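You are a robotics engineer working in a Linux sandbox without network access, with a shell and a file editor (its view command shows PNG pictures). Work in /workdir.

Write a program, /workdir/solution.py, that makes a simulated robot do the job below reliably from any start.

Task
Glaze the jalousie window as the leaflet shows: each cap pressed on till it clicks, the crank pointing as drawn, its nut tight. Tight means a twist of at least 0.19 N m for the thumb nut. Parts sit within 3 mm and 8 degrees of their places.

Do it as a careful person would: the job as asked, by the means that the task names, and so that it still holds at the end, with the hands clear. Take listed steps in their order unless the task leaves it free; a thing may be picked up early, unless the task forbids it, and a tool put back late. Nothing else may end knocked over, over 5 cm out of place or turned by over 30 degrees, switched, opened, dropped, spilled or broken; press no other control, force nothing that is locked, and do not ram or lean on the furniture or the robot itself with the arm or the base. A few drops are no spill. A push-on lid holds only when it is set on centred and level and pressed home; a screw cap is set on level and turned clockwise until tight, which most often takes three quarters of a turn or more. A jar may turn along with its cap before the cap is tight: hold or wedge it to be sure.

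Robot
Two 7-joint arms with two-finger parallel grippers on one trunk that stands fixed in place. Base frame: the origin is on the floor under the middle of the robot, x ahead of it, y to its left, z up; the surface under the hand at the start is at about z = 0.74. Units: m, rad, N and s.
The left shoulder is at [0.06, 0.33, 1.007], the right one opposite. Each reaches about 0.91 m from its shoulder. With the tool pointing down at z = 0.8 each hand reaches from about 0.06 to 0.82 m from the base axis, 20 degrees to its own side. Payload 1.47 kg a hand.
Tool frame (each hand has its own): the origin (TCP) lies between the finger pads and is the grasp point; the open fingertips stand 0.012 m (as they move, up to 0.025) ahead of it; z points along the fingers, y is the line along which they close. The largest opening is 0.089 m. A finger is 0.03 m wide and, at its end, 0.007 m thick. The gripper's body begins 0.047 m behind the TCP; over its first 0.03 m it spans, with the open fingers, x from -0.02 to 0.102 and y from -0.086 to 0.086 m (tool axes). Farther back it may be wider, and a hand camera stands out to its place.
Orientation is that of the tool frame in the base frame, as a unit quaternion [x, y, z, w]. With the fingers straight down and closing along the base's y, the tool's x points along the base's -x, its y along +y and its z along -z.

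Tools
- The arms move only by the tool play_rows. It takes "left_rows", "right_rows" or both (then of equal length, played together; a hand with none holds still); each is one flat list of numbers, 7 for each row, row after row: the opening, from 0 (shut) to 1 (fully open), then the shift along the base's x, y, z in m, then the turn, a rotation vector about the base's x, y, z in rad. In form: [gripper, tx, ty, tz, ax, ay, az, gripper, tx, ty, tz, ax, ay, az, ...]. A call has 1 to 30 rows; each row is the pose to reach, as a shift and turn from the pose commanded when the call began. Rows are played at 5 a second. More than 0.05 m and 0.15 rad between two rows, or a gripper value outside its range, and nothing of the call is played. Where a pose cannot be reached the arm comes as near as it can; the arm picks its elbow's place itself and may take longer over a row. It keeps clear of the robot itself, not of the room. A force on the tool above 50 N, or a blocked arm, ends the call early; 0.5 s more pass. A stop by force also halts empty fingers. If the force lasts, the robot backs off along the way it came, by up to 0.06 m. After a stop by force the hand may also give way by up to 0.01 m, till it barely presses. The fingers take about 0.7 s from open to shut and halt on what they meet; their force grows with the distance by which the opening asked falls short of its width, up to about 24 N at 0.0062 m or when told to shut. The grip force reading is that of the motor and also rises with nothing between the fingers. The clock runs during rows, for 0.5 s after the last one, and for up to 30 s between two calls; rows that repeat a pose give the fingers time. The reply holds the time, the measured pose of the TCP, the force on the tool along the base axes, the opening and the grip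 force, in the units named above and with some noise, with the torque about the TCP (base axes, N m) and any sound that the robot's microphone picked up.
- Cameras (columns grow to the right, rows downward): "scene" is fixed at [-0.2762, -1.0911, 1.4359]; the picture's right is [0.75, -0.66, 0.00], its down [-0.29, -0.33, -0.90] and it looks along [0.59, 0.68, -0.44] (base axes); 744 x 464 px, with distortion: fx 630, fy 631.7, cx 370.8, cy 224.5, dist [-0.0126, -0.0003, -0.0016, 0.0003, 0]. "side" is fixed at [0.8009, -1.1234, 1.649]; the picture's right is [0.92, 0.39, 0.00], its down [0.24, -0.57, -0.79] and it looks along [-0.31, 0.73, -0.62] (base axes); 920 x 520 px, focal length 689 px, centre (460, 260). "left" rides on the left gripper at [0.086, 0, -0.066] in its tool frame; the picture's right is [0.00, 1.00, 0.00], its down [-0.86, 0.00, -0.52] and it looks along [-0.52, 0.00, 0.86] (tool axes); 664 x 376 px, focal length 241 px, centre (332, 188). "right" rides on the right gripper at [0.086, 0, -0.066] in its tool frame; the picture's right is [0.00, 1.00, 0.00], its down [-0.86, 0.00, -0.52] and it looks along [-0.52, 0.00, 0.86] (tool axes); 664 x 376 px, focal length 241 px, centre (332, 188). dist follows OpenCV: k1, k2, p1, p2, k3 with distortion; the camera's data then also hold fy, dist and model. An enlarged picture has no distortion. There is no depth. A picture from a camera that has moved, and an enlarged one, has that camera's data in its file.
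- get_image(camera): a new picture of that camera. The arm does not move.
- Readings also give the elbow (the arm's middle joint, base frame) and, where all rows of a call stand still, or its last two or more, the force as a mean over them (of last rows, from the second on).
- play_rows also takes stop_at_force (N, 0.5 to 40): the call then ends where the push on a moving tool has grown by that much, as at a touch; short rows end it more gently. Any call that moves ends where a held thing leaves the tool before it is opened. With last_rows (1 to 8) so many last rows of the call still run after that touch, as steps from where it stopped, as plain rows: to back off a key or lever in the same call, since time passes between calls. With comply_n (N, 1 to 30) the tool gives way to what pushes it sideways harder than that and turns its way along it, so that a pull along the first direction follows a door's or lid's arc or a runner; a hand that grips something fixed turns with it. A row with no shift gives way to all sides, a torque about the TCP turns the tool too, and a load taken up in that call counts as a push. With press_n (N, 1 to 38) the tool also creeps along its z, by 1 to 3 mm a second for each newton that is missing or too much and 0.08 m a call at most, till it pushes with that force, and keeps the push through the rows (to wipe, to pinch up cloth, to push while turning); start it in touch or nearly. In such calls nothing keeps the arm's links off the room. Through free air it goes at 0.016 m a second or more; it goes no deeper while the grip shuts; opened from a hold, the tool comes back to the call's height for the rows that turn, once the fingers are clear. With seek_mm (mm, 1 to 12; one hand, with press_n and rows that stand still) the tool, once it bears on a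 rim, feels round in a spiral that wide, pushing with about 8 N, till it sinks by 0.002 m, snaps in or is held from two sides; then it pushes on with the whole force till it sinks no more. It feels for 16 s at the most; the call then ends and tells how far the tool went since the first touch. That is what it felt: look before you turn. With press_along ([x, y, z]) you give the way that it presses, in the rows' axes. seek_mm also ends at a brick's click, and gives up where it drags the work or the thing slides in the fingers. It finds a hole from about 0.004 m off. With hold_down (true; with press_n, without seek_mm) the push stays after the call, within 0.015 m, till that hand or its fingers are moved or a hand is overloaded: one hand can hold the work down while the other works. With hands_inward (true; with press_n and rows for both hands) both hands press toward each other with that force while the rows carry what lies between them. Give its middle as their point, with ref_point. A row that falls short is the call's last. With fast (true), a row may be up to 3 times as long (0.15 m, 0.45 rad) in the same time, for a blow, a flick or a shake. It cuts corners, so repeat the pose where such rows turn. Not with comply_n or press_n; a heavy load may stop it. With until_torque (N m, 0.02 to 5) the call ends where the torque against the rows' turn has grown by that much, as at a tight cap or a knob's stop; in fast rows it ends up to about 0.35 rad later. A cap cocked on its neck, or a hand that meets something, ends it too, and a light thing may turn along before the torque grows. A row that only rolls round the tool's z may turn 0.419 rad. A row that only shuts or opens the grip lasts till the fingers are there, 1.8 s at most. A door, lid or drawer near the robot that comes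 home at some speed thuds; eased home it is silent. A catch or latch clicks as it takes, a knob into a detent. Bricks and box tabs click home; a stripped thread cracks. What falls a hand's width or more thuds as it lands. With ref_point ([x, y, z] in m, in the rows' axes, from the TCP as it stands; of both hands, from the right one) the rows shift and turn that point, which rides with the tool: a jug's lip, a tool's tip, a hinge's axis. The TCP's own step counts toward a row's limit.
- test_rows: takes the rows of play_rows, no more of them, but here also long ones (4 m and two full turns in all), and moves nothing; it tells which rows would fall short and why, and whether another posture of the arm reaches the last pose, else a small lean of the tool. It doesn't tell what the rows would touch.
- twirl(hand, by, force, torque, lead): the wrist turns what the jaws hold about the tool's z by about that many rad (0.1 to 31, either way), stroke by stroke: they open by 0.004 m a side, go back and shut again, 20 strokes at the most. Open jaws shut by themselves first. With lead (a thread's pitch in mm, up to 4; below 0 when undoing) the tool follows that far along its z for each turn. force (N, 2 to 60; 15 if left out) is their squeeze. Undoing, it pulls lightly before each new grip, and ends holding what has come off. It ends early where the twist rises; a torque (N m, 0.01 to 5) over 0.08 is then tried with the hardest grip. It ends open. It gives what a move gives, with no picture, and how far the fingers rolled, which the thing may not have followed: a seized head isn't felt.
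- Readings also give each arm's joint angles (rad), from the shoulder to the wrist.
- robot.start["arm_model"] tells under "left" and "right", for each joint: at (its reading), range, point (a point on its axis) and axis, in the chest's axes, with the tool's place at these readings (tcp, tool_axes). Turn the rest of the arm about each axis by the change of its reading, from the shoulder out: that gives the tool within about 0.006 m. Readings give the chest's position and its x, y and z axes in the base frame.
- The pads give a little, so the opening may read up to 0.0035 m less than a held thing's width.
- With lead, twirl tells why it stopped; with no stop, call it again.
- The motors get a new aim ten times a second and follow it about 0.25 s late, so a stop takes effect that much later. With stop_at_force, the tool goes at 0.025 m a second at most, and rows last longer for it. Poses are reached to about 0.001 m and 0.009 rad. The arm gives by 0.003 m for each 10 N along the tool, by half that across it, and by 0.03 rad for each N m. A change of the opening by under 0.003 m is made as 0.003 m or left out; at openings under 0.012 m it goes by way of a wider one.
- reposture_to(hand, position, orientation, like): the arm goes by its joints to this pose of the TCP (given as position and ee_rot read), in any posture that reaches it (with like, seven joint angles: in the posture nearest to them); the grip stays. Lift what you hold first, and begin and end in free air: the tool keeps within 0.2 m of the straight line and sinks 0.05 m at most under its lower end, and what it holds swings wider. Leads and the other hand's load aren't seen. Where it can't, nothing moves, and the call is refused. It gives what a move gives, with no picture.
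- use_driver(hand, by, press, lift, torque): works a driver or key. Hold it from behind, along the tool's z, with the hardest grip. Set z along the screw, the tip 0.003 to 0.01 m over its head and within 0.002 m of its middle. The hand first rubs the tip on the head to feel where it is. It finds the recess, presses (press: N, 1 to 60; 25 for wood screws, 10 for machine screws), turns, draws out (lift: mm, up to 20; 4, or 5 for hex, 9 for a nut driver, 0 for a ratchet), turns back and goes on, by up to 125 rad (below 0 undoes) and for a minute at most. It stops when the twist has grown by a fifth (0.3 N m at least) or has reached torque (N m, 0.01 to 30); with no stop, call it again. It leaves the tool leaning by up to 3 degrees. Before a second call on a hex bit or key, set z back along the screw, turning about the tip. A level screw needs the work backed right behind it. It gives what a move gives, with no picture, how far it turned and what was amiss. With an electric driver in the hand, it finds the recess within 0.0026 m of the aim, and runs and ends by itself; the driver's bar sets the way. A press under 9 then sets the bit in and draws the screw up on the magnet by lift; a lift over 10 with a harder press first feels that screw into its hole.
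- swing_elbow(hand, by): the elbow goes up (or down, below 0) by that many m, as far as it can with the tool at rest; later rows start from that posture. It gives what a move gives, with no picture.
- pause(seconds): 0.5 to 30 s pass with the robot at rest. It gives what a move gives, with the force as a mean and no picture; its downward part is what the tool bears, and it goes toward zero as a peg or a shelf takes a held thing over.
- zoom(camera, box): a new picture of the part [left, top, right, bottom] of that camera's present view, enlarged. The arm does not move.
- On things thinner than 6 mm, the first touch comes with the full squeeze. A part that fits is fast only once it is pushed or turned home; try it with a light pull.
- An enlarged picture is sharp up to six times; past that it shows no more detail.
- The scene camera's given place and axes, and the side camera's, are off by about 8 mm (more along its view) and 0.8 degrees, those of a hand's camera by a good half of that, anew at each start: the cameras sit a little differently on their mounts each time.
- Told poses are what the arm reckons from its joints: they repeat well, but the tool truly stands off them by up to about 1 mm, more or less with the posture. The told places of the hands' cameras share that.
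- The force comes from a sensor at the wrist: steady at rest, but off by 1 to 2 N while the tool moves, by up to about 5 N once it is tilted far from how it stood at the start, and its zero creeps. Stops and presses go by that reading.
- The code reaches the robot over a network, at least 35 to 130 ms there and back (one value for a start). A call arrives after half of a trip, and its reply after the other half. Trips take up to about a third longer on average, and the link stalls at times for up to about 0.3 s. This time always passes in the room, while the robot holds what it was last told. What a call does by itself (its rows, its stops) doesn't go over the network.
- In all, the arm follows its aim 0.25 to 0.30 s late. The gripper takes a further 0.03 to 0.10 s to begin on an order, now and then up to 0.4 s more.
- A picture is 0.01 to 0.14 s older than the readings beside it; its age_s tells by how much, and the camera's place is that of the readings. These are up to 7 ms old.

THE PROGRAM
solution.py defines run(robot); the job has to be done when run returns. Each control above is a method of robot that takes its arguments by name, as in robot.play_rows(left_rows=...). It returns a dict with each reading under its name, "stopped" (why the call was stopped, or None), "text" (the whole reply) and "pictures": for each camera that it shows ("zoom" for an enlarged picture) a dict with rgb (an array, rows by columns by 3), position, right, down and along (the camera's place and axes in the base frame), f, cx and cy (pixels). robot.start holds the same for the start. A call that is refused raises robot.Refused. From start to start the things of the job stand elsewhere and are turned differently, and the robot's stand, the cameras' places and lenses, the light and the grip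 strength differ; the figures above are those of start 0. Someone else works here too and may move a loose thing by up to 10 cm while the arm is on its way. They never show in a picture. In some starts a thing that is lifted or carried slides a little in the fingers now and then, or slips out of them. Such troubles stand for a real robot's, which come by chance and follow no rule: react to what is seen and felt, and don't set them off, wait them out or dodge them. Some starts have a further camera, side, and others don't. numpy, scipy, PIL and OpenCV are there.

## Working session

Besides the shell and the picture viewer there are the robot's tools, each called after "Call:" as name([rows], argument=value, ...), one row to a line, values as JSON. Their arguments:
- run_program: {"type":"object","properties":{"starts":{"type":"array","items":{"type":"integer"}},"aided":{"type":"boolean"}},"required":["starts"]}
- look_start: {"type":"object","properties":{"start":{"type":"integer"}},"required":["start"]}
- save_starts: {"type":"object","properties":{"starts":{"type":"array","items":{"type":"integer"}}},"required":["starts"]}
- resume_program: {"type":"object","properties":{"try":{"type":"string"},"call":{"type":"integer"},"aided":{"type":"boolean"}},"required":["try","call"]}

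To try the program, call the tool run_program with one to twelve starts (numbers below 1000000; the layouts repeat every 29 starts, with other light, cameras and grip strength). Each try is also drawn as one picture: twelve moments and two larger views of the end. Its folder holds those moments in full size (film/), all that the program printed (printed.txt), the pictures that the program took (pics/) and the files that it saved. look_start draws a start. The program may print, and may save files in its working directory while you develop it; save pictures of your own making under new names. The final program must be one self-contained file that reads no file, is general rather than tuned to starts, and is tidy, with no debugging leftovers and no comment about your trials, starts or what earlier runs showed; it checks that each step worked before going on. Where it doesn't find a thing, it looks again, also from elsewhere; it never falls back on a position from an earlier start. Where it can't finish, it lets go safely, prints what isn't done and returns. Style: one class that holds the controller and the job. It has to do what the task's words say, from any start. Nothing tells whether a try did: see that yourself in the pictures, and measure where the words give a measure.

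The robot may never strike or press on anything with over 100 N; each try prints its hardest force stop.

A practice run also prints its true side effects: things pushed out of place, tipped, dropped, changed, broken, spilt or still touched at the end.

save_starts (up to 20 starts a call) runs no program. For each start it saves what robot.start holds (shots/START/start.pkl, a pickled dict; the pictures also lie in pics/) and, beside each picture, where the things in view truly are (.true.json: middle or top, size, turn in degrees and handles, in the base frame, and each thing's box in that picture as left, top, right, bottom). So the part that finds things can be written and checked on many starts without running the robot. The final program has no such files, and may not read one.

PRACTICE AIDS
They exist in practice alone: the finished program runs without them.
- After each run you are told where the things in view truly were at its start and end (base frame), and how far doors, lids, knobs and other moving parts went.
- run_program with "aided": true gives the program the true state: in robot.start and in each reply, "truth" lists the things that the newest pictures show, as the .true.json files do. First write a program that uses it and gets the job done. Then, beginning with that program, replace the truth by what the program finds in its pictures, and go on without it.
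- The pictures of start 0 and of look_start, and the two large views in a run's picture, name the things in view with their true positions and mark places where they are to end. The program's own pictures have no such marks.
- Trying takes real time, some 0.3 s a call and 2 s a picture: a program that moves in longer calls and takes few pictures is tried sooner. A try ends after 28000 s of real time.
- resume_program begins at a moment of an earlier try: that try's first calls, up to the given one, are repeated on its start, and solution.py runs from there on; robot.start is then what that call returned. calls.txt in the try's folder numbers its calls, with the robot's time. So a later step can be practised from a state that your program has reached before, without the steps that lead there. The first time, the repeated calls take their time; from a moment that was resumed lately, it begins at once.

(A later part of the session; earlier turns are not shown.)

```bash
cd /workdir && ls && wc -l src/*.py hooks.py && cat src/a_geom.py src/b_parts.py
```

```text
K.pkl
dev.py
dim.pkl
e1.py
e10.py
e11.py
e2.py
e3.py
e4.py
e5.py
e6.py
e7.py
e8.py
e9.py
fing.pkl
fitdim.py
fitfing.py
fitparts.py
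full.py
hooks.py
k.pkl
lg
lib0.py
log.txt
mk.sh
mont.py
off.py
old
pics
runs
shots
sm
smoke.py
solution.py
src
start0
t1.py
t2.py
t3.py
t4.py
t5.py
t6.py
tri.py
truth.py
v
vis0.py
  155 src/a_geom.py
  164 src/b_parts.py
  149 src/c_fit.py
  176 src/d_find.py
  123 src/d_plan.py
  290 src/e_ctrl.py
  530 src/f_job.py
   78 hooks.py
 1665 total
"""Glazes a jalousie window: slats, clip caps, crank and thumb nut, in the leaflet's order.

Everything is found by fitting solid models of the parts to the edges in the hand cameras' pictures.
The window frame also serves as the target on which both cameras are calibrated.
"""
from functools import lru_cache, partial
from itertools import product
from types import SimpleNamespace as Record

import cv2
import numpy as np
from scipy.spatial.transform import Rotation

DEG = np.pi / 180
UP = np.array([0.0, 0.0, 1.0])


# ---------------------------------------------------------------- poses (4 x 4 matrices)

def turn(x=0.0, y=0.0, z=0.0):
    return cv2.Rodrigues(np.array([x, y, z], float))[0]


def pose(position=(0, 0, 0), axes=np.eye(3)):
    result = np.eye(4)
    result[:3, :3], result[:3, 3] = axes, position
    return result


def shift(x=0.0, y=0.0, z=0.0):
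    return pose((x, y, z))


def flat(x, y, z, yaw):
    return pose((x, y, z), turn(z=yaw))


def twist(six):
    return pose(six[:3], turn(*six[3:]))


def inverse(frame):
    return pose(-frame[:3, :3].T @ frame[:3, 3], frame[:3, :3].T)


def apply(frame, points):
    return np.asarray(points) @ frame[:3, :3].T + frame[:3, 3]


def yaw_of(frame):
    return np.arctan2(frame[1, 0], frame[0, 0])


def lean_of(frame):
    return np.arccos(min(1.0, abs(frame[2, 2])))


def wrap(angle, period=2 * np.pi):
    return (angle + period / 2) % period - period / 2


def unit(vectors):
    return vectors / np.maximum(np.linalg.norm(vectors, axis=-1, keepdims=True), 1e-12)


def rotation_between(start, goal):
    return Rotation.from_matrix(goal[:3, :3] @ start[:3, :3].T).as_rotvec()


def distance(one, other):
    return np.linalg.norm(one[:3, 3] - other[:3, 3])


def raised(frame, by):
    return shift(z=by) @ frame


# ---------------------------------------------------------------- solid models

def loft(bottom, top):
    """The convex solid between two rings of corners."""
    bottom, top = np.array(bottom, float), np.array(top, float)
    middle = np.vstack([bottom, top]).mean(0)
    normals = np.vstack([np.cross(np.roll(bottom, -1, 0) - bottom, top - bottom),
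                         np.cross(bottom[1] - bottom[0], bottom[2] - bottom[1]),
                         np.cross(top[1] - top[0], top[2] - top[1])])
    anchors = np.vstack([bottom, bottom[0], top[0]])
    normals = unit(normals) * np.sign(((anchors - middle) * normals).sum(1))[:, None]
    return Record(bottom=bottom, top=top, normals=normals, offsets=(normals * anchors).sum(1))


def rectangle(xs, ys, z):
    return [(xs[0], ys[0], z), (xs[1], ys[0], z), (xs[1], ys[1], z), (xs[0], ys[1], z)]


def circle(x, y, z, radius, corners=16, phase=0.0):
    angles = phase + 2 * np.pi * np.arange(corners) / corners
    return np.c_[x + radius * np.cos(angles), y + radius * np.sin(angles), np.full(corners, z)]


def block(xs, ys, zs):
    return loft(rectangle(xs, ys, zs[0]), rectangle(xs, ys, zs[1]))


def rod(x, y, zs, radius, corners=16, phase=0.0):
    return loft(circle(x, y, zs[0], radius, corners, phase), circle(x, y, zs[1], radius, corners, phase))


def moved(frame, solids):
    return [loft(apply(frame, s.bottom), apply(frame, s.top)) for s in solids]


def corners_of(solids):
    return np.vstack([ring for s in solids for ring in (s.bottom, s.top)])


def depth_outside(solid, points):
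    """How far each point lies outside the solid's faces (below zero inside it)."""
    return (points @ solid.normals.T - solid.offsets).max(-1)


def model(solids, spacing, lines=(), most=24):
    """Samples along the edges of solids, and along further lines (ring, normal) drawn on them."""
    edges = []
    for index, s in enumerate(solids):
        n = len(s.bottom)
        for i in range(n):
            j = (i + 1) % n
            edges += [(s.bottom[i], s.bottom[j], s.normals[i], s.normals[n], index),
                      (s.top[i], s.top[j], s.normals[i], s.normals[n + 1], index),
                      (s.bottom[j], s.top[j], s.normals[i], s.normals[j], index)]
    for ring, normal in lines:
        edges += [(a, b, normal, normal, -1) for a, b in zip(ring, np.roll(ring, -1, 0))]
    rows = []
    for a, b, left, right, index in edges:
        length = np.linalg.norm(b - a)
        count = min(most, int(length / spacing + 0.7))
        rows += [[*(a + (b - a) * (k + 0.5) / count), *(b - a) / length, *left, *right, index] for k in range(count)]
    rows = np.array(rows)
    for index, s in enumerate(solids):
        rows = rows[(depth_outside(s, rows[:, :3]) > 1e-4) | np.isin(rows[:, 12], (index, -1))]
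    left, right = rows[:, 6:9], rows[:, 9:12]
    return Record(solids=solids, points=rows[:, :3], tangents=rows[:, 3:6], left=left, right=right,
                  crease=((left * right).sum(1) < 0.6) | (rows[:, 12] < 0))


def blocked(points, eye, solids):
    """Which of the points have a solid between them and the eye."""
    hit = np.zeros(len(points), bool)
    for s in solids:
        at_point = points @ s.normals.T - s.offsets + 1.5e-4
        rate = s.normals @ eye - s.offsets + 1.5e-4 - at_point
        crossing = -at_point / np.where(abs(rate) < 1e-12, 1e-12, rate)
        hit |= np.where(rate < 0, crossing, 0).max(1, initial=0) < np.where(rate >= 0, crossing, 1).min(1, initial=1)
    return hit


# ---------------------------------------------------------------- the hand

FINGERS_DOWN = np.diag([-1.0, 1.0, -1.0])
CAMERA_MOUNT = pose((0.0864, 0.0, -0.0662), Rotation.from_matrix(
    [[0, -0.8562, -0.5167], [1, 0, 0], [0, -0.5167, 0.8562]]).as_matrix())
CAMERA_SLANT = 31.1 * DEG
WIDEST = 0.0889
SIDE = {"left": 1, "right": -1}
OTHER = {"left": "right", "right": "left"}
UPPER_ARM, FOREARM, FOREARM_KINK, ARM_STRETCH = 0.2976, 0.3507, 12.6 * DEG, 0.640
PLAIN_POSTURE = [0.0, -0.4, 0.0, 2.25, 0.0, 0.95, 0.0]


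def tip_of(opening):
    """How far the fingertips stand ahead of the TCP."""
    return 0.0115 + np.sqrt(0.055 ** 2 - (opening / 2 - 0.009) ** 2) - 0.042


def finger_solids(opening, grow=0.0):
    """Boxes round the fingers and their links, in the tool frame."""
    tip, face, solids = tip_of(opening), opening / 2, []
    swing = np.arcsin((face - 0.009) / 0.055)
    for s in (-1, 1):
        for half, inner, outer, back, front in ((0.016, 0.0, 0.007, 0.041, 0.0), (0.008, 0.007, 0.014, 0.041, 0.008),
                                                (0.018, 0.003, 0.019, 0.054, 0.038)):
            solids.append(block((-half - grow, half + grow), (s * (face + inner - grow), s * (face + outer + grow)),
                                (tip - back - grow, tip - front + grow)))
        solids.append(loft(rectangle((-0.018 - grow, 0.018 + grow), (s * 0.012, s * 0.06), -0.076),
                           rectangle((-0.018 - grow, 0.018 + grow), (s * (face + 0.003 - grow), s * (face + 0.02 + grow)),
                                     tip - 0.046)))
        knuckle = [(0.035, -0.1), (0.035 + 0.058 * np.sin(swing + 0.47), -0.09 + 0.058 * np.cos(swing + 0.47)),
                   (0.035 + 0.063 * np.sin(swing + 0.08), -0.09 + 0.063 * np.cos(swing + 0.08)), (face + 0.014, tip - 0.04)]
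        solids.append(loft(*[[(x, s * (y + grow), z + grow) for y, z in knuckle] for x in (-0.009 - grow, 0.009 + grow)]))
    return solids


HAND_BODY = [loft(rectangle((-0.023, 0.023), (-0.053, 0.053), -0.046), rectangle((-0.039, 0.039), (-0.053, 0.053), -0.145)),
             block((-0.058, -0.025), (-0.025, 0.025), (-0.125, -0.079)), block((0.068, 0.112), (-0.016, 0.016), (-0.105, -0.056)),
             block((0.03, 0.09), (-0.008, 0.008), (-0.13, -0.085)), block((-0.04, 0.04), (-0.054, 0.054), (-0.18, -0.145)),
             loft(rectangle((-0.04, 0.04), (-0.04, 0.04), -0.18), rectangle((-0.1, 0.1), (-0.1, 0.1), -0.23)),
             block((-0.1, 0.1), (-0.1, 0.1), (-0.29, -0.23))]


def finger_model(opening):
    """The pads, plates and ribs of both fingers, on which the camera's mount is calibrated."""
    tip, solids = tip_of(opening), []
    for s, (half, back, front, radius, inner, outer) in product((-1, 1), (
            (0.0147, 0.0387, 0.0008, 0.0029, 0.00014, 0.00205), (0.01616, 0.03976, 0.0002, 0.003, 0.00205, 0.00704),
            (0.00803, 0.05, 0.0073, 0.0072, 0.00704, 0.01406))):
        corners = rectangle((radius - half, half - radius), (tip - back + radius, tip - front - radius), 0)
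        ring = np.vstack([circle(x, z, 0, radius, 8, np.pi + k * np.pi / 2)[:3] for k, (x, z, _) in enumerate(corners)])
        solids.append(loft(*[ring[:, (0, 2, 1)] + (0, s * (opening / 2 + y), 0) for y in (inner, outer)]))
    return model(solids, 0.0015)


def link_solids(opening):
    """What hides the fingers' roots from the camera."""
    tip, wide = tip_of(opening), (-0.0185, 0.0185)
    return [block((-0.03, 0.03), (-0.1, 0.1), (-0.1, tip - 0.05)),
            *(loft(rectangle(wide, (s * 0.012, s * 0.028), -0.076),
                   rectangle(wide, (s * (opening / 2 + 0.003), s * (opening / 2 + 0.019)), tip - 0.048)) for s in (-1, 1))]


def upright(heading, pitch=0.0):
    """Tool axes with the camera's side toward heading and the fingers pitched toward that side."""
    return turn(z=heading - np.pi) @ turn(y=pitch) @ FINGERS_DOWN


def lean_and_spin(axes):
    """Splits tool axes into a lean from the vertical (rotation vector) and a spin about the vertical."""
    swing = np.cross(-UP, axes[:, 2])
    lean = unit(swing) * np.arctan2(np.linalg.norm(swing), -axes[2, 2])
    return lean, yaw_of(turn(*-lean) @ axes @ FINGERS_DOWN)


# ---------------------------------------------------------------- the parts

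TABLE, TRAVEL_HEIGHT = 0.74, 0.185
WANTED = {"cap": 8, "crank": 1, "nut": 1}
FRAME_HALF = (0.132, 0.220)
SLOTS = 0.1653 - 0.0891 * np.arange(4)
CLIP_X, CLIP_TOP = 0.106, 0.1216
SPINDLE = np.array([-0.1051, -0.1801])
COLLAR_TOP, HEXAGON_TOP, SPINDLE_TOP = 0.0551, 0.063, 0.0808


def clip_solids(side, y):
    """One U channel with its chamfered mouth."""
    lip, back, walls = CLIP_TOP - 0.004, (side * 0.111, side * 0.1141), (side * 0.098, side * 0.111)
    across = (y - 0.0065, y + 0.0065)
    solids = [block(back, across, (0.006, lip)),
              loft(rectangle(back, across, lip), rectangle((side * 0.1126, side * 0.1138), across, CLIP_TOP))]
    for s in (-1, 1):
        wall, rim = (y + s * 0.0035, y + s * 0.0065), (y + s * 0.005, y + s * 0.0063)
        solids += [block(walls, wall, (0.006, lip)), loft(rectangle(walls, wall, lip), rectangle(walls, rim, CLIP_TOP))]
    return solids


def bar_solids():
    solids = [block((-0.116, 0.116), (-0.220, -0.2003), (0, 0.0443)), block((-0.116, 0.116), (0.2055, 0.220), (0, 0.0443))]
    for s in (-1, 1):
        solids += [block((s * 0.116, s * 0.132), (-0.220, 0.220), (0, 0.0443)),
                   block((s * 0.1138, s * 0.1166), (-0.167, 0.180), (0.049, 0.058))]
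    return solids


def spindle_solids():
    x, y = SPINDLE
    return [rod(x, y, (0.048, COLLAR_TOP), 0.012, 24), rod(x, y, (COLLAR_TOP, HEXAGON_TOP), 0.0052, 6),
            rod(x, y, (HEXAGON_TOP, SPINDLE_TOP - 0.0015), 0.003),
            loft(circle(x, y, SPINDLE_TOP - 0.0015, 0.003), circle(x, y, SPINDLE_TOP, 0.002))]


def crank_model():
    arm = np.vstack([circle(0, 0, 0, 0.012, 24, 86 * DEG)[:13], circle(0.062, 0, 0, 0.008, 16, -86 * DEG)[:9]])
    knob = [rod(0.062, 0, (0.012, 0.0178), 0.0055), rod(0.062, 0, (0.018, 0.0325), 0.0074)]
    return model([loft(arm, arm + 0.012 * UP), *knob], 0.0018, [(circle(0, 0, 0.012, 0.0056, 6, np.pi / 6), UP)])


FRAME = model(bar_solids() + spindle_solids() + [s for side in (-1, 1) for y in SLOTS for s in clip_solids(side, y)],
              0.008, most=40)
FRAME_BULK = [*bar_solids(), *spindle_solids()[:3],
              block(SPINDLE[0] + np.array([-0.017, 0.017]), SPINDLE[1] + np.array([-0.017, 0.017]), (0, 0.048)),
              *(block((s * 0.098, s * 0.1141), (y - 0.0065, y + 0.0065), (0, CLIP_TOP)) for s in (-1, 1) for y in SLOTS),
              *(block((s * 0.132, s * 0.153), (y - 0.013, y + 0.013), (0, 0.006)) for s in (-1, 1) for y in (-0.087, 0.14))]
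LEAFLET = [block((0.01 * k, 0.195), (-0.225, 0.225), (0, 0.019 * (k + 1))) for k in range(14)]
HOLDER = block((-0.095, 0.095), (-0.085, 0.085), (0, 0.04))
HOLDER_SLOTS = np.array([-0.06, -0.02, 0.02, 0.06])
SLAT_REST, SLAT_HEIGHT, CAP_HEIGHT = 0.008, 0.1, 0.0168

# Each part has its origin in the middle of its underside (the crank's under its hole) and x along its length.
SHAPES = {"slat": model([block((-0.11, 0.11), (-0.003, 0.003), (0, SLAT_HEIGHT))], 0.001, most=30),
          "cap": model([loft(rectangle((-0.0115, 0.0115), (-0.01, 0.01), 0),
                             rectangle((-0.0111, 0.0111), (-0.00965, 0.00965), CAP_HEIGHT))], 0.0015,
                       [(np.array(rectangle((-0.0093, 0.0093), (-0.0078, 0.0078), 0)), -UP)]),
          "crank": crank_model(),
          "nut": model([rod(0, 0, (0.005, 0.0132), 0.0124, 24), rod(0, 0, (0, 0.005), 0.0073, 24)], 0.0018,
                       [(circle(0, 0, 0.0138, 0.0034, 24), UP), (circle(0, 0, 0, 0.0036, 24), -UP)])}
CLIPS = {side: model(clip_solids(side, 0), 0.001, most=16) for side in (-1, 1)}
STEM = model(spindle_solids(), 0.001)


def lie(kind, yaws, roll=0, slope=0, spin=0):
    """One way for a part to rest on the table (angles in degrees), and the yaws at which to look for it."""
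    axes = turn(y=slope * DEG) @ turn(x=roll * DEG) @ turn(z=spin * DEG)
    lowest = (corners_of(SHAPES[kind].solids) @ axes.T)[:, 2].min()
    return Record(place=pose((*-0.007 * axes[:2, 2], -lowest), axes), yaws=np.array(yaws) * DEG)


# The first lie of each part is upright; the others are those of a part that has fallen.
LIES = {"cap": [lie("cap", range(0, 180, 30)), lie("cap", range(0, 360, 30), 90), lie("cap", range(0, 360, 30), 90, spin=90),
                lie("cap", range(0, 180, 30), 180)],
        "crank": [lie("crank", [0]), lie("crank", [-10, 0, 10], 90, 3.7), lie("crank", [-10, 0, 10], -90, 3.7),
                  lie("crank", [0], 180, -16.5)],
        "nut": [lie("nut", [0]), lie("nut", range(0, 360, 20), 90), lie("nut", [0], 180)]}

# The leaflet: the slats' colours from the left, the far caps before the near ones, and where the crank points.
SLAT_COLOURS = ("green", "green", "frosted", "frosted")
CAP_SIDES = (1, -1)
CRANK_YAW = -30 * DEG
SLAT_SEAT, CAP_SEAT, CRANK_SEAT, NUT_SEAT = 0.014, 0.114, 0.0565, 0.0688
THREAD_PITCH, NUT_TIGHT, NUT_AIM = 0.001, 0.19, 0.26
```

```bash
cd /workdir && cat src/c_fit.py src/d_find.py
```

```text
# ---------------------------------------------------------------- pictures and edge fits

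def make_view(picture, mount_error, opening=None):
    """A picture with its camera; mount_error is the calibrated correction of the camera's place."""
    told = pose(picture["position"],
                Rotation.from_matrix(np.c_[picture["right"], picture["down"], picture["along"]]).as_matrix())
    rgb = np.asarray(picture["rgb"])
    tool = told @ inverse(CAMERA_MOUNT)
    return Record(rgb=rgb, smooth=cv2.GaussianBlur(np.sqrt(255.0 * rgb.astype(np.float32)), (0, 0), 0.8),
                  told=told, camera=told @ twist(mount_error), tool=tool, f=picture["f"],
                  centre=np.array([picture["cx"], picture["cy"]]) - 0.5, opening=opening,
                  screens=[] if opening is None else moved(tool, finger_solids(opening, 0.003)))


def project(view, points, camera=None):
    local = apply(inverse(view.camera if camera is None else camera), points)
    return local[..., :2] / np.maximum(local[..., 2:], 1e-3) * view.f + view.centre


def on_level(view, pixels, z):
    """Where the rays through these pixels meet the level z."""
    slopes = (np.asarray(pixels, float) - view.centre) / view.f
    rays = np.concatenate([slopes, np.ones_like(slopes[..., :1])], -1) @ view.camera[:3, :3].T
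    return view.camera[:3, 3] + rays * (z - view.camera[2, 3]) / np.minimum(rays[..., 2:], -1e-3)


def in_picture(view, pixels, margin=4):
    return ((pixels > margin) & (pixels < np.array(view.rgb.shape[1::-1]) - 1 - margin)).all(-1)


def visible(view, shape, place, screens=()):
    """The indices of the edge samples that show in the picture."""
    eye = apply(inverse(place), view.camera[:3, 3])
    sight = unit(eye - shape.points)
    left, right = (sight * shape.left).sum(1), (sight * shape.right).sum(1)
    seen = (left * right < 0) | (shape.crease & (np.minimum(left, right) > 0))
    index = np.flatnonzero(seen & in_picture(view, project(view, apply(place, shape.points))))
    index = index[~blocked(shape.points[index], eye, shape.solids)]
    return index[~blocked(apply(place, shape.points[index]), view.camera[:3, 3], [*view.screens, *screens])]


def edge_probe(view, shape, place, reach, screens=()):
    """Scans across each visible edge, reach metres to both sides, and keeps the contrast along the scan."""
    index = visible(view, shape, place, screens)
    if len(index) < 3:
        return None
    points = apply(place, shape.points[index])
    pixels = project(view, points)
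    along = unit(project(view, points + 1e-4 * shape.tangents[index] @ place[:3, :3].T) - pixels)
    across = np.c_[-along[:, 1], along[:, 0]]
    scale = view.f / apply(inverse(view.camera), points)[:, 2]
    half = int(2 * np.clip(reach * np.median(scale), 2.5, 60)) + 2
    steps = np.arange(-half, half + 1) / 2
    colours = 0
    for side in (-2, -1, 0, 1, 2):
        at = (pixels[:, None] + across[:, None] * steps[:, None] + side * along[:, None]).astype(np.float32)
        colours = colours + cv2.remap(view.smooth, at[..., 0], at[..., 1], cv2.INTER_LINEAR,
                                      borderMode=cv2.BORDER_REPLICATE) / 5
    contrast = np.linalg.norm(colours[:, 2:] - colours[:, :-2], axis=2)
    before, here, after = contrast[:, :-2], contrast[:, 1:-1], contrast[:, 2:]
    floor = max(1.5, 2.5 * np.percentile(contrast, 25))
    strength = np.where((here >= before) & (here > after), np.clip(here - floor, 0, None), 0)
    offsets = steps[2:-2] + 0.25 * np.clip((after - before) / np.maximum(2 * here - before - after, 1e-6), -1, 1)
    best = np.argsort(-strength, axis=1)[:, :6]
    strength = np.take_along_axis(strength, best, 1)
    return Record(view=view, index=index, points=shape.points[index], pixels=pixels, across=across, scale=scale,
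                  offsets=np.take_along_axis(offsets, best, 1), strength=strength / (strength + 4))


def edge_shift(probe, place, camera=None):
    """How many pixels each sample lies across its edge from where it was probed."""
    return ((project(probe.view, apply(place, probe.points), camera) - probe.pixels) * probe.across).sum(1)


def solve(shifts_at, probes, values, sigmas, reach, tries=None):
    """Robust Gauss-Newton fit of values, which sigmas tie to zero, to the probed edges; starts at the best of tries."""
    offsets, strength, scale = (np.concatenate([getattr(p, name) for p in probes]) for name in ("offsets", "strength", "scale"))
    values, sigmas = np.array(values, float), np.maximum(sigmas, 1e-6)
    base = np.concatenate(shifts_at(values))
    slopes = np.array([np.concatenate(shifts_at(values + 1e-5 * e)) - base for e in np.eye(len(values))]).T / 1e-5

    def match(step, tolerance):
        spread = np.maximum(tolerance * scale, 0.6)
        miss = (base + slopes @ step)[:, None] - offsets
        merit = strength / (1 + (miss / spread[:, None]) ** 2) ** 2
        return miss[np.arange(len(miss)), merit.argmax(1)], spread, merit.max(1)

    step = np.zeros(len(values))
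    if tries is not None:
        reach /= 2
        step = max(tries, key=lambda t: match(t, reach / 3)[2].sum())
    for tolerance in np.repeat([reach / 3, reach / 5], 4):
        miss, spread, merit = match(step, tolerance)
        weight = 0.2 * merit / spread ** 2
        normal = slopes.T @ (slopes * weight[:, None]) + np.diag(sigmas ** -2)
        step = step - np.linalg.solve(normal, slopes.T @ (weight * miss) + (values + step) / sigmas ** 2)
    return values + step, merit.mean()


def grid(sigmas, count):
    """Tries that span the given ranges in count steps each."""
    return np.array(list(product(*[np.linspace(-s, s, count) if s else [0.0] for s in sigmas])))


def fit(views, shape, place, sigmas, reaches, screens=(), tries=None, pivot=None):
    """Shifts and turns place about pivot till the shape's edges lie on those in the pictures.

    Returns the place, its merit (0 to 1) and the number of edge samples in sight.
    """
    pivot = place if pivot is None else pivot
    rest, values = inverse(pivot) @ place, np.zeros(6)
    for reach in reaches:
        probes = [p for p in (edge_probe(v, shape, pivot @ twist(values) @ rest, reach, screens) for v in views) if p]
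        if not probes:
            return Record(place=place, merit=0.0, seen=0)
        values, merit = solve(lambda x: [edge_shift(p, pivot @ twist(x) @ rest) for p in probes],
                              probes, values, sigmas, reach, tries)
        tries = None
    return Record(place=pivot @ twist(values) @ rest, merit=merit, seen=sum(len(p.points) for p in probes))


def calibrate(finger_views, frame_views=(), frame=np.eye(4), mount_error=None):
    """The error of a camera's mount and the frame's place, from pictures of its own fingers and of the frame."""
    views, values = [*finger_views, *frame_views], np.zeros(12 + 6 * len(frame_views))
    sigmas = [0.005, 0.005, 0.008, 0.01, 0.01, 0.01, 0.005, 0.005, 0.002, 0, 0, 0.02,
              *[0.0005, 0.0005, 0.0005, 0.001, 0.001, 0.001] * len(frame_views)]
    reaches, tries = (0.008, 0.003, 0.002, 0.001), grid([0.007, 0.007, 0.016] + [0] * 9, 13)
    if mount_error is not None:
        values[:6], reaches, tries = mount_error, (0.003, 0.002, 0.0012, 0.001), None

    def arranged(x):
        """For each picture, the place of what it shows and that of the camera."""
        return ([(v.tool, v.told @ twist(x[:6])) for v in finger_views]
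                + [(frame @ twist(x[6:12]), v.told @ twist(x[:6]) @ twist(slack))
                   for v, slack in zip(frame_views, x[12:].reshape(-1, 6))])

    for view in finger_views:
        view.screens = moved(view.tool, link_solids(view.opening))
    shapes = [(finger_model(v.opening), 1) for v in finger_views] + [(FRAME, 2.5)] * len(frame_views)
    for reach in reaches:
        probes = []
        for view, (shape, factor), (place, view.camera) in zip(views, shapes, arranged(values)):
            probes.append(edge_probe(view, shape, place, factor * reach))
        values, merit = solve(lambda x: [edge_shift(p, *a) for p, a in zip(probes, arranged(x)) if p],
                              [p for p in probes if p], values, sigmas, reach, tries)
        tries = None
    return Record(mount_error=values[:6], frame=frame @ twist(values[6:12]), merit=merit)


# ---------------------------------------------------------------- finding things

CELL = 0.002
CHART = np.mgrid[0.1:1.15:CELL, -0.9:0.9:CELL].transpose(1, 2, 0)


def chart(view, image, z):
    """The image as seen from straight above, for things at the level z; zero outside the picture."""
    pixels = project(view, np.dstack([CHART, np.full(CHART.shape[:2], z)])).astype(np.float32)
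    return cv2.remap(image.astype(np.float32), pixels[..., 0], pixels[..., 1], cv2.INTER_LINEAR)


def outline(view, solids, grow=0):
    """The pixels that the solids cover."""
    mask = np.zeros(view.rgb.shape[:2], np.uint8)
    for s in solids:
        corners = np.clip(project(view, np.vstack([s.bottom, s.top])), -2e4, 2e4)
        cv2.fillConvexPoly(mask, cv2.convexHull(np.round(corners).astype(np.int32)), 1)
    return cv2.dilate(mask, np.ones((2 * grow + 1, 2 * grow + 1), np.uint8)) > 0


def yellowness(view):
    """1 on the table, in light or shade; 0 on grey, black and white things; about 2 on brass."""
    blue = cv2.GaussianBlur(np.log((view.rgb[..., 2] + 3.0) / (view.rgb[..., 0] + 3.0)), (0, 0), 0.7)
    bare = (blue < -0.5) & (view.rgb[..., 0] > 90)
    return blue / (np.median(blue[bare]) if bare.any() else -1.0)


def greyness(view):
    return np.clip((0.85 - yellowness(view)) / 0.4, 0, 1)


def contrast_template(inside, around):
    return inside / inside.sum() - around / around.sum()


def search(plan, template, radius, yaws, z, allowed=True):
    """The flat pose and the score of the template's best match on a chart."""
    x, y = np.mgrid[-int(radius / CELL):int(radius / CELL) + 1, -int(radius / CELL):int(radius / CELL) + 1] * CELL
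    best = Record(merit=-np.inf)
    for yaw in yaws:
        kernel = template(x * np.cos(yaw) + y * np.sin(yaw), y * np.cos(yaw) - x * np.sin(yaw))
        scores = cv2.filter2D(plan, -1, kernel.astype(np.float32), borderType=cv2.BORDER_CONSTANT) * allowed
        if scores.max() > best.merit:
            best = Record(place=flat(*CHART[np.unravel_index(scores.argmax(), scores.shape)], z, yaw), merit=scores.max())
    return best


def zone(origin, xs, ys):
    """The chart's cells within these ranges of origin's axes."""
    x, y = ((CHART - origin[:2, 3]) @ origin[:2, :2]).transpose(2, 0, 1)
    return (x > xs[0]) & (x < xs[1]) & (y > ys[0]) & (y < ys[1])


def find_frame(views, table):
    """The frame's place, roughly: a grey ring on the table."""
    def ring(x, y):
        off = np.maximum(abs(x) - 0.124, abs(y) - 0.211)
        return contrast_template(abs(off) < 0.008, abs(abs(off) - 0.022) < 0.008)

    plan = sum(chart(v, greyness(v) * (v.rgb.max(2) > 50), table + 0.0443) for v in views) / len(views)
    return search(plan, ring, 0.3, np.arange(-20, 21, 2) * DEG, table)


def find_leaflet(view, frame):
    """The middle of the leaflet's foot: the near edge of a white board behind the frame."""
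    def foot(x, y):
        board = (x > 0) & (x < 0.016)
        return (contrast_template(board & (abs(y) < 0.21), (x < 0) & (x > -0.016) & (abs(y) < 0.21))
                + contrast_template(board & (abs(abs(y) - 0.19) < 0.02), board & (abs(abs(y) - 0.23) < 0.02))) / 2

    white = greyness(view) * (view.rgb.max(2) > 90) * ~outline(view, moved(frame, FRAME_BULK), 2)
    return search(chart(view, white, frame[2, 3]), foot, 0.26, yaw_of(frame) + np.arange(-20, 21, 1.5) * DEG, frame[2, 3],
                  zone(frame, (0.15, 0.45), (-0.25, 0.25)))


def find_holder(view, frame, offsets):
    """The holder's place, from the slats that stand at these offsets in it."""
    def tops(x, y):
        off = np.min([abs(y - offset) for offset in offsets], 0)
        edges = (off < 0.0045) & (abs(x) < 0.11)
        return contrast_template(edges, (abs(x) < 0.14) & (off < 0.012) & ~edges)

    bulk = moved(frame, FRAME_BULK)
    slope = np.linalg.norm(np.concatenate([cv2.Sobel(view.smooth, -1, *axis) for axis in ((1, 0), (0, 1))], 2), axis=2) / 8
    slope = slope / (slope + 8) * ~outline(view, [*bulk, *view.screens], 2)
    rough = search(chart(view, slope, frame[2, 3] + SLAT_REST + SLAT_HEIGHT), tops, 0.17, np.arange(-70, 70, 2.5) * DEG,
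                   frame[2, 3], zone(frame, (-0.2, 0.3), (0.2, 0.65)) & table_top(view, frame[2, 3])).place
    row = model([s for y in offsets for s in moved(shift(0, y, SLAT_REST), SHAPES["slat"].solids)], 0.0015, most=20)
    fits = [fit([view], row, rough @ shift(x, y), [0.01, 0.005, 0.0005, 0, 0, 0.03], (0.008, 0.004, 0.002),
                [*bulk, *moved(rough @ shift(x, y), [HOLDER])], grid([0.006, 0.004, 0, 0, 0, 0.025], 5))
            for x, y in product((-0.012, 0, 0.012), (-0.04, 0, 0.04))]
    for found in fits:
        found.colours = [slat_colour(view, found.place @ shift(0, y, SLAT_REST)) for y in offsets]
    return max(fits, key=lambda found: found.merit - found.colours.count(None))


def slat_colour(view, place):
    """Green or frosted, by the slat's top face; None if the table shows there."""
    pixels = project(view, apply(place, [(x, 0, SLAT_HEIGHT) for x in np.linspace(-0.09, 0.09, 19)]))
    u, v = np.round(pixels[in_picture(view, pixels)]).astype(int).T
    if len(u) < 5:
        return None
    red, green, _ = np.median(view.rgb[v, u], 0)
    return "green" if green > 1.1 * red else "frosted" if np.median(greyness(view)[v, u]) > 0.5 else None


def table_top(view, table):
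    """The chart's cells that lie on the table as far as this picture shows it."""
    bare = chart(view, (greyness(view) == 0) & (view.rgb[..., 0] > 110), table) > 0.5
    count, labels, stats, _ = cv2.connectedComponentsWithStats(cv2.erode(bare.astype(np.uint8), np.ones((9, 9))))
    top = np.zeros(bare.shape, np.uint8)
    wide = np.isin(labels, 1 + np.flatnonzero(stats[1:, cv2.CC_STAT_AREA] > 2500))
    if wide.any():
        cv2.fillConvexPoly(top, cv2.convexHull(cv2.findNonZero(wide.astype(np.uint8))), 1)
    return top > 0


def spot_parts(view, table, hidden):
    """Rough places of small parts on the table, outside the hidden pixels: a list of (kind, flat poses to try)."""
    def disc(plan, radius):
        n = int(radius / CELL)
        kernel = (np.hypot(*np.mgrid[-n:n + 1, -n:n + 1]) <= radius / CELL).astype(np.float32)
        return cv2.filter2D(plan, -1, kernel / kernel.sum())

    clear = chart(view, ~hidden, table + 0.013) * table_top(view, table)
    grey = chart(view, greyness(view), table + 0.013) * clear
    light = chart(view, np.log(view.rgb[..., 0] + 10.0), table + 0.013)
    spots = []
    count, labels = cv2.connectedComponents((disc(grey, 0.0045) > 0.6).astype(np.uint8))
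    for label in range(1, count):
        cells = CHART[labels == label]
        middle = cells.mean(0)
        axis = np.linalg.eigh((cells - middle).T @ (cells - middle))[1][:, 1]
        if 0.05 < np.ptp(cells @ axis) < 0.14:
            spots.append(("crank", [flat(*middle + way * (((cells - middle) @ way).min() + 0.011), table,
                                         np.arctan2(way[1], way[0])) for way in (axis, -axis)]))
    ring = (abs(np.hypot(*np.mgrid[-4:5, -4:5]) - 3.6) < 0.6).astype(np.uint8)
    holes = (cv2.erode(light, ring) - disc(light, 0.002)) * (disc(clear, 0.005) > 0.95) * (disc(grey, 0.012) < 0.3)
    brass = disc(chart(view, yellowness(view) > 1.4, table + 0.013) * clear, 0.009)
    for kind, scores, most in (("nut", holes / 0.15, 2), ("nut", brass / 0.35, 2), ("cap", disc(grey, 0.0125) / 0.45, 14)):
        for _ in range(most):
            cell = np.unravel_index(scores.argmax(), scores.shape)
            if scores[cell] < 1:
                break
            spots.append((kind, [flat(*CHART[cell], table, 0)]))
            scores = scores * (np.linalg.norm(CHART - CHART[cell], axis=2) > 0.02)
    return spots


def fit_lying(view, kind, place, screens, reach=0.008):
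    """Fits a part that lies on the table, from a rough place."""
    spin = 0.15 if kind == "crank" else 0.3
    return fit([view], SHAPES[kind], place, [0.01, 0.01, 0.0004, 0, 0, spin], (reach, 0.003, 0.002, 0.0012), screens,
               grid([0.8 * reach, 0.8 * reach, 0, 0, 0, 0.6 * spin], 7), pose(apply(place, 0.007 * UP)))


def share_in_sight(view, kind, found):
    return found.seen / max(1, len(visible(Record(**{**vars(view), "screens": []}), SHAPES[kind], found.place)))


def recognise(view, kind, spots, screens):
    """The part that lies at one of these flat poses, any way up; None if the picture shows no such part there."""
    best = Record(evidence=-np.inf)
    for (index, rest), spot in product(enumerate(LIES[kind]), spots):
        for yaw in rest.yaws:
            found = fit_lying(view, kind, spot @ flat(0, 0, 0, yaw) @ rest.place, screens)
            found.lie, found.evidence = index, found.seen * (found.merit - 0.1) * (0.9 if index else 1)
            best = max(best, found, key=lambda f: f.evidence)
    pixels = outline(view, moved(best.place, SHAPES[kind].solids)) & ~outline(view, [*screens, *view.screens])
    if best.merit < (0.27 if kind == "cap" else 0.21) or share_in_sight(view, kind, best) < 0.6 or not pixels.any():
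        return None
    if (greyness(view)[pixels].mean() < 0.3) == (kind == "nut"):
        return Record(kind=kind, place=best.place, lie=best.lie)
```

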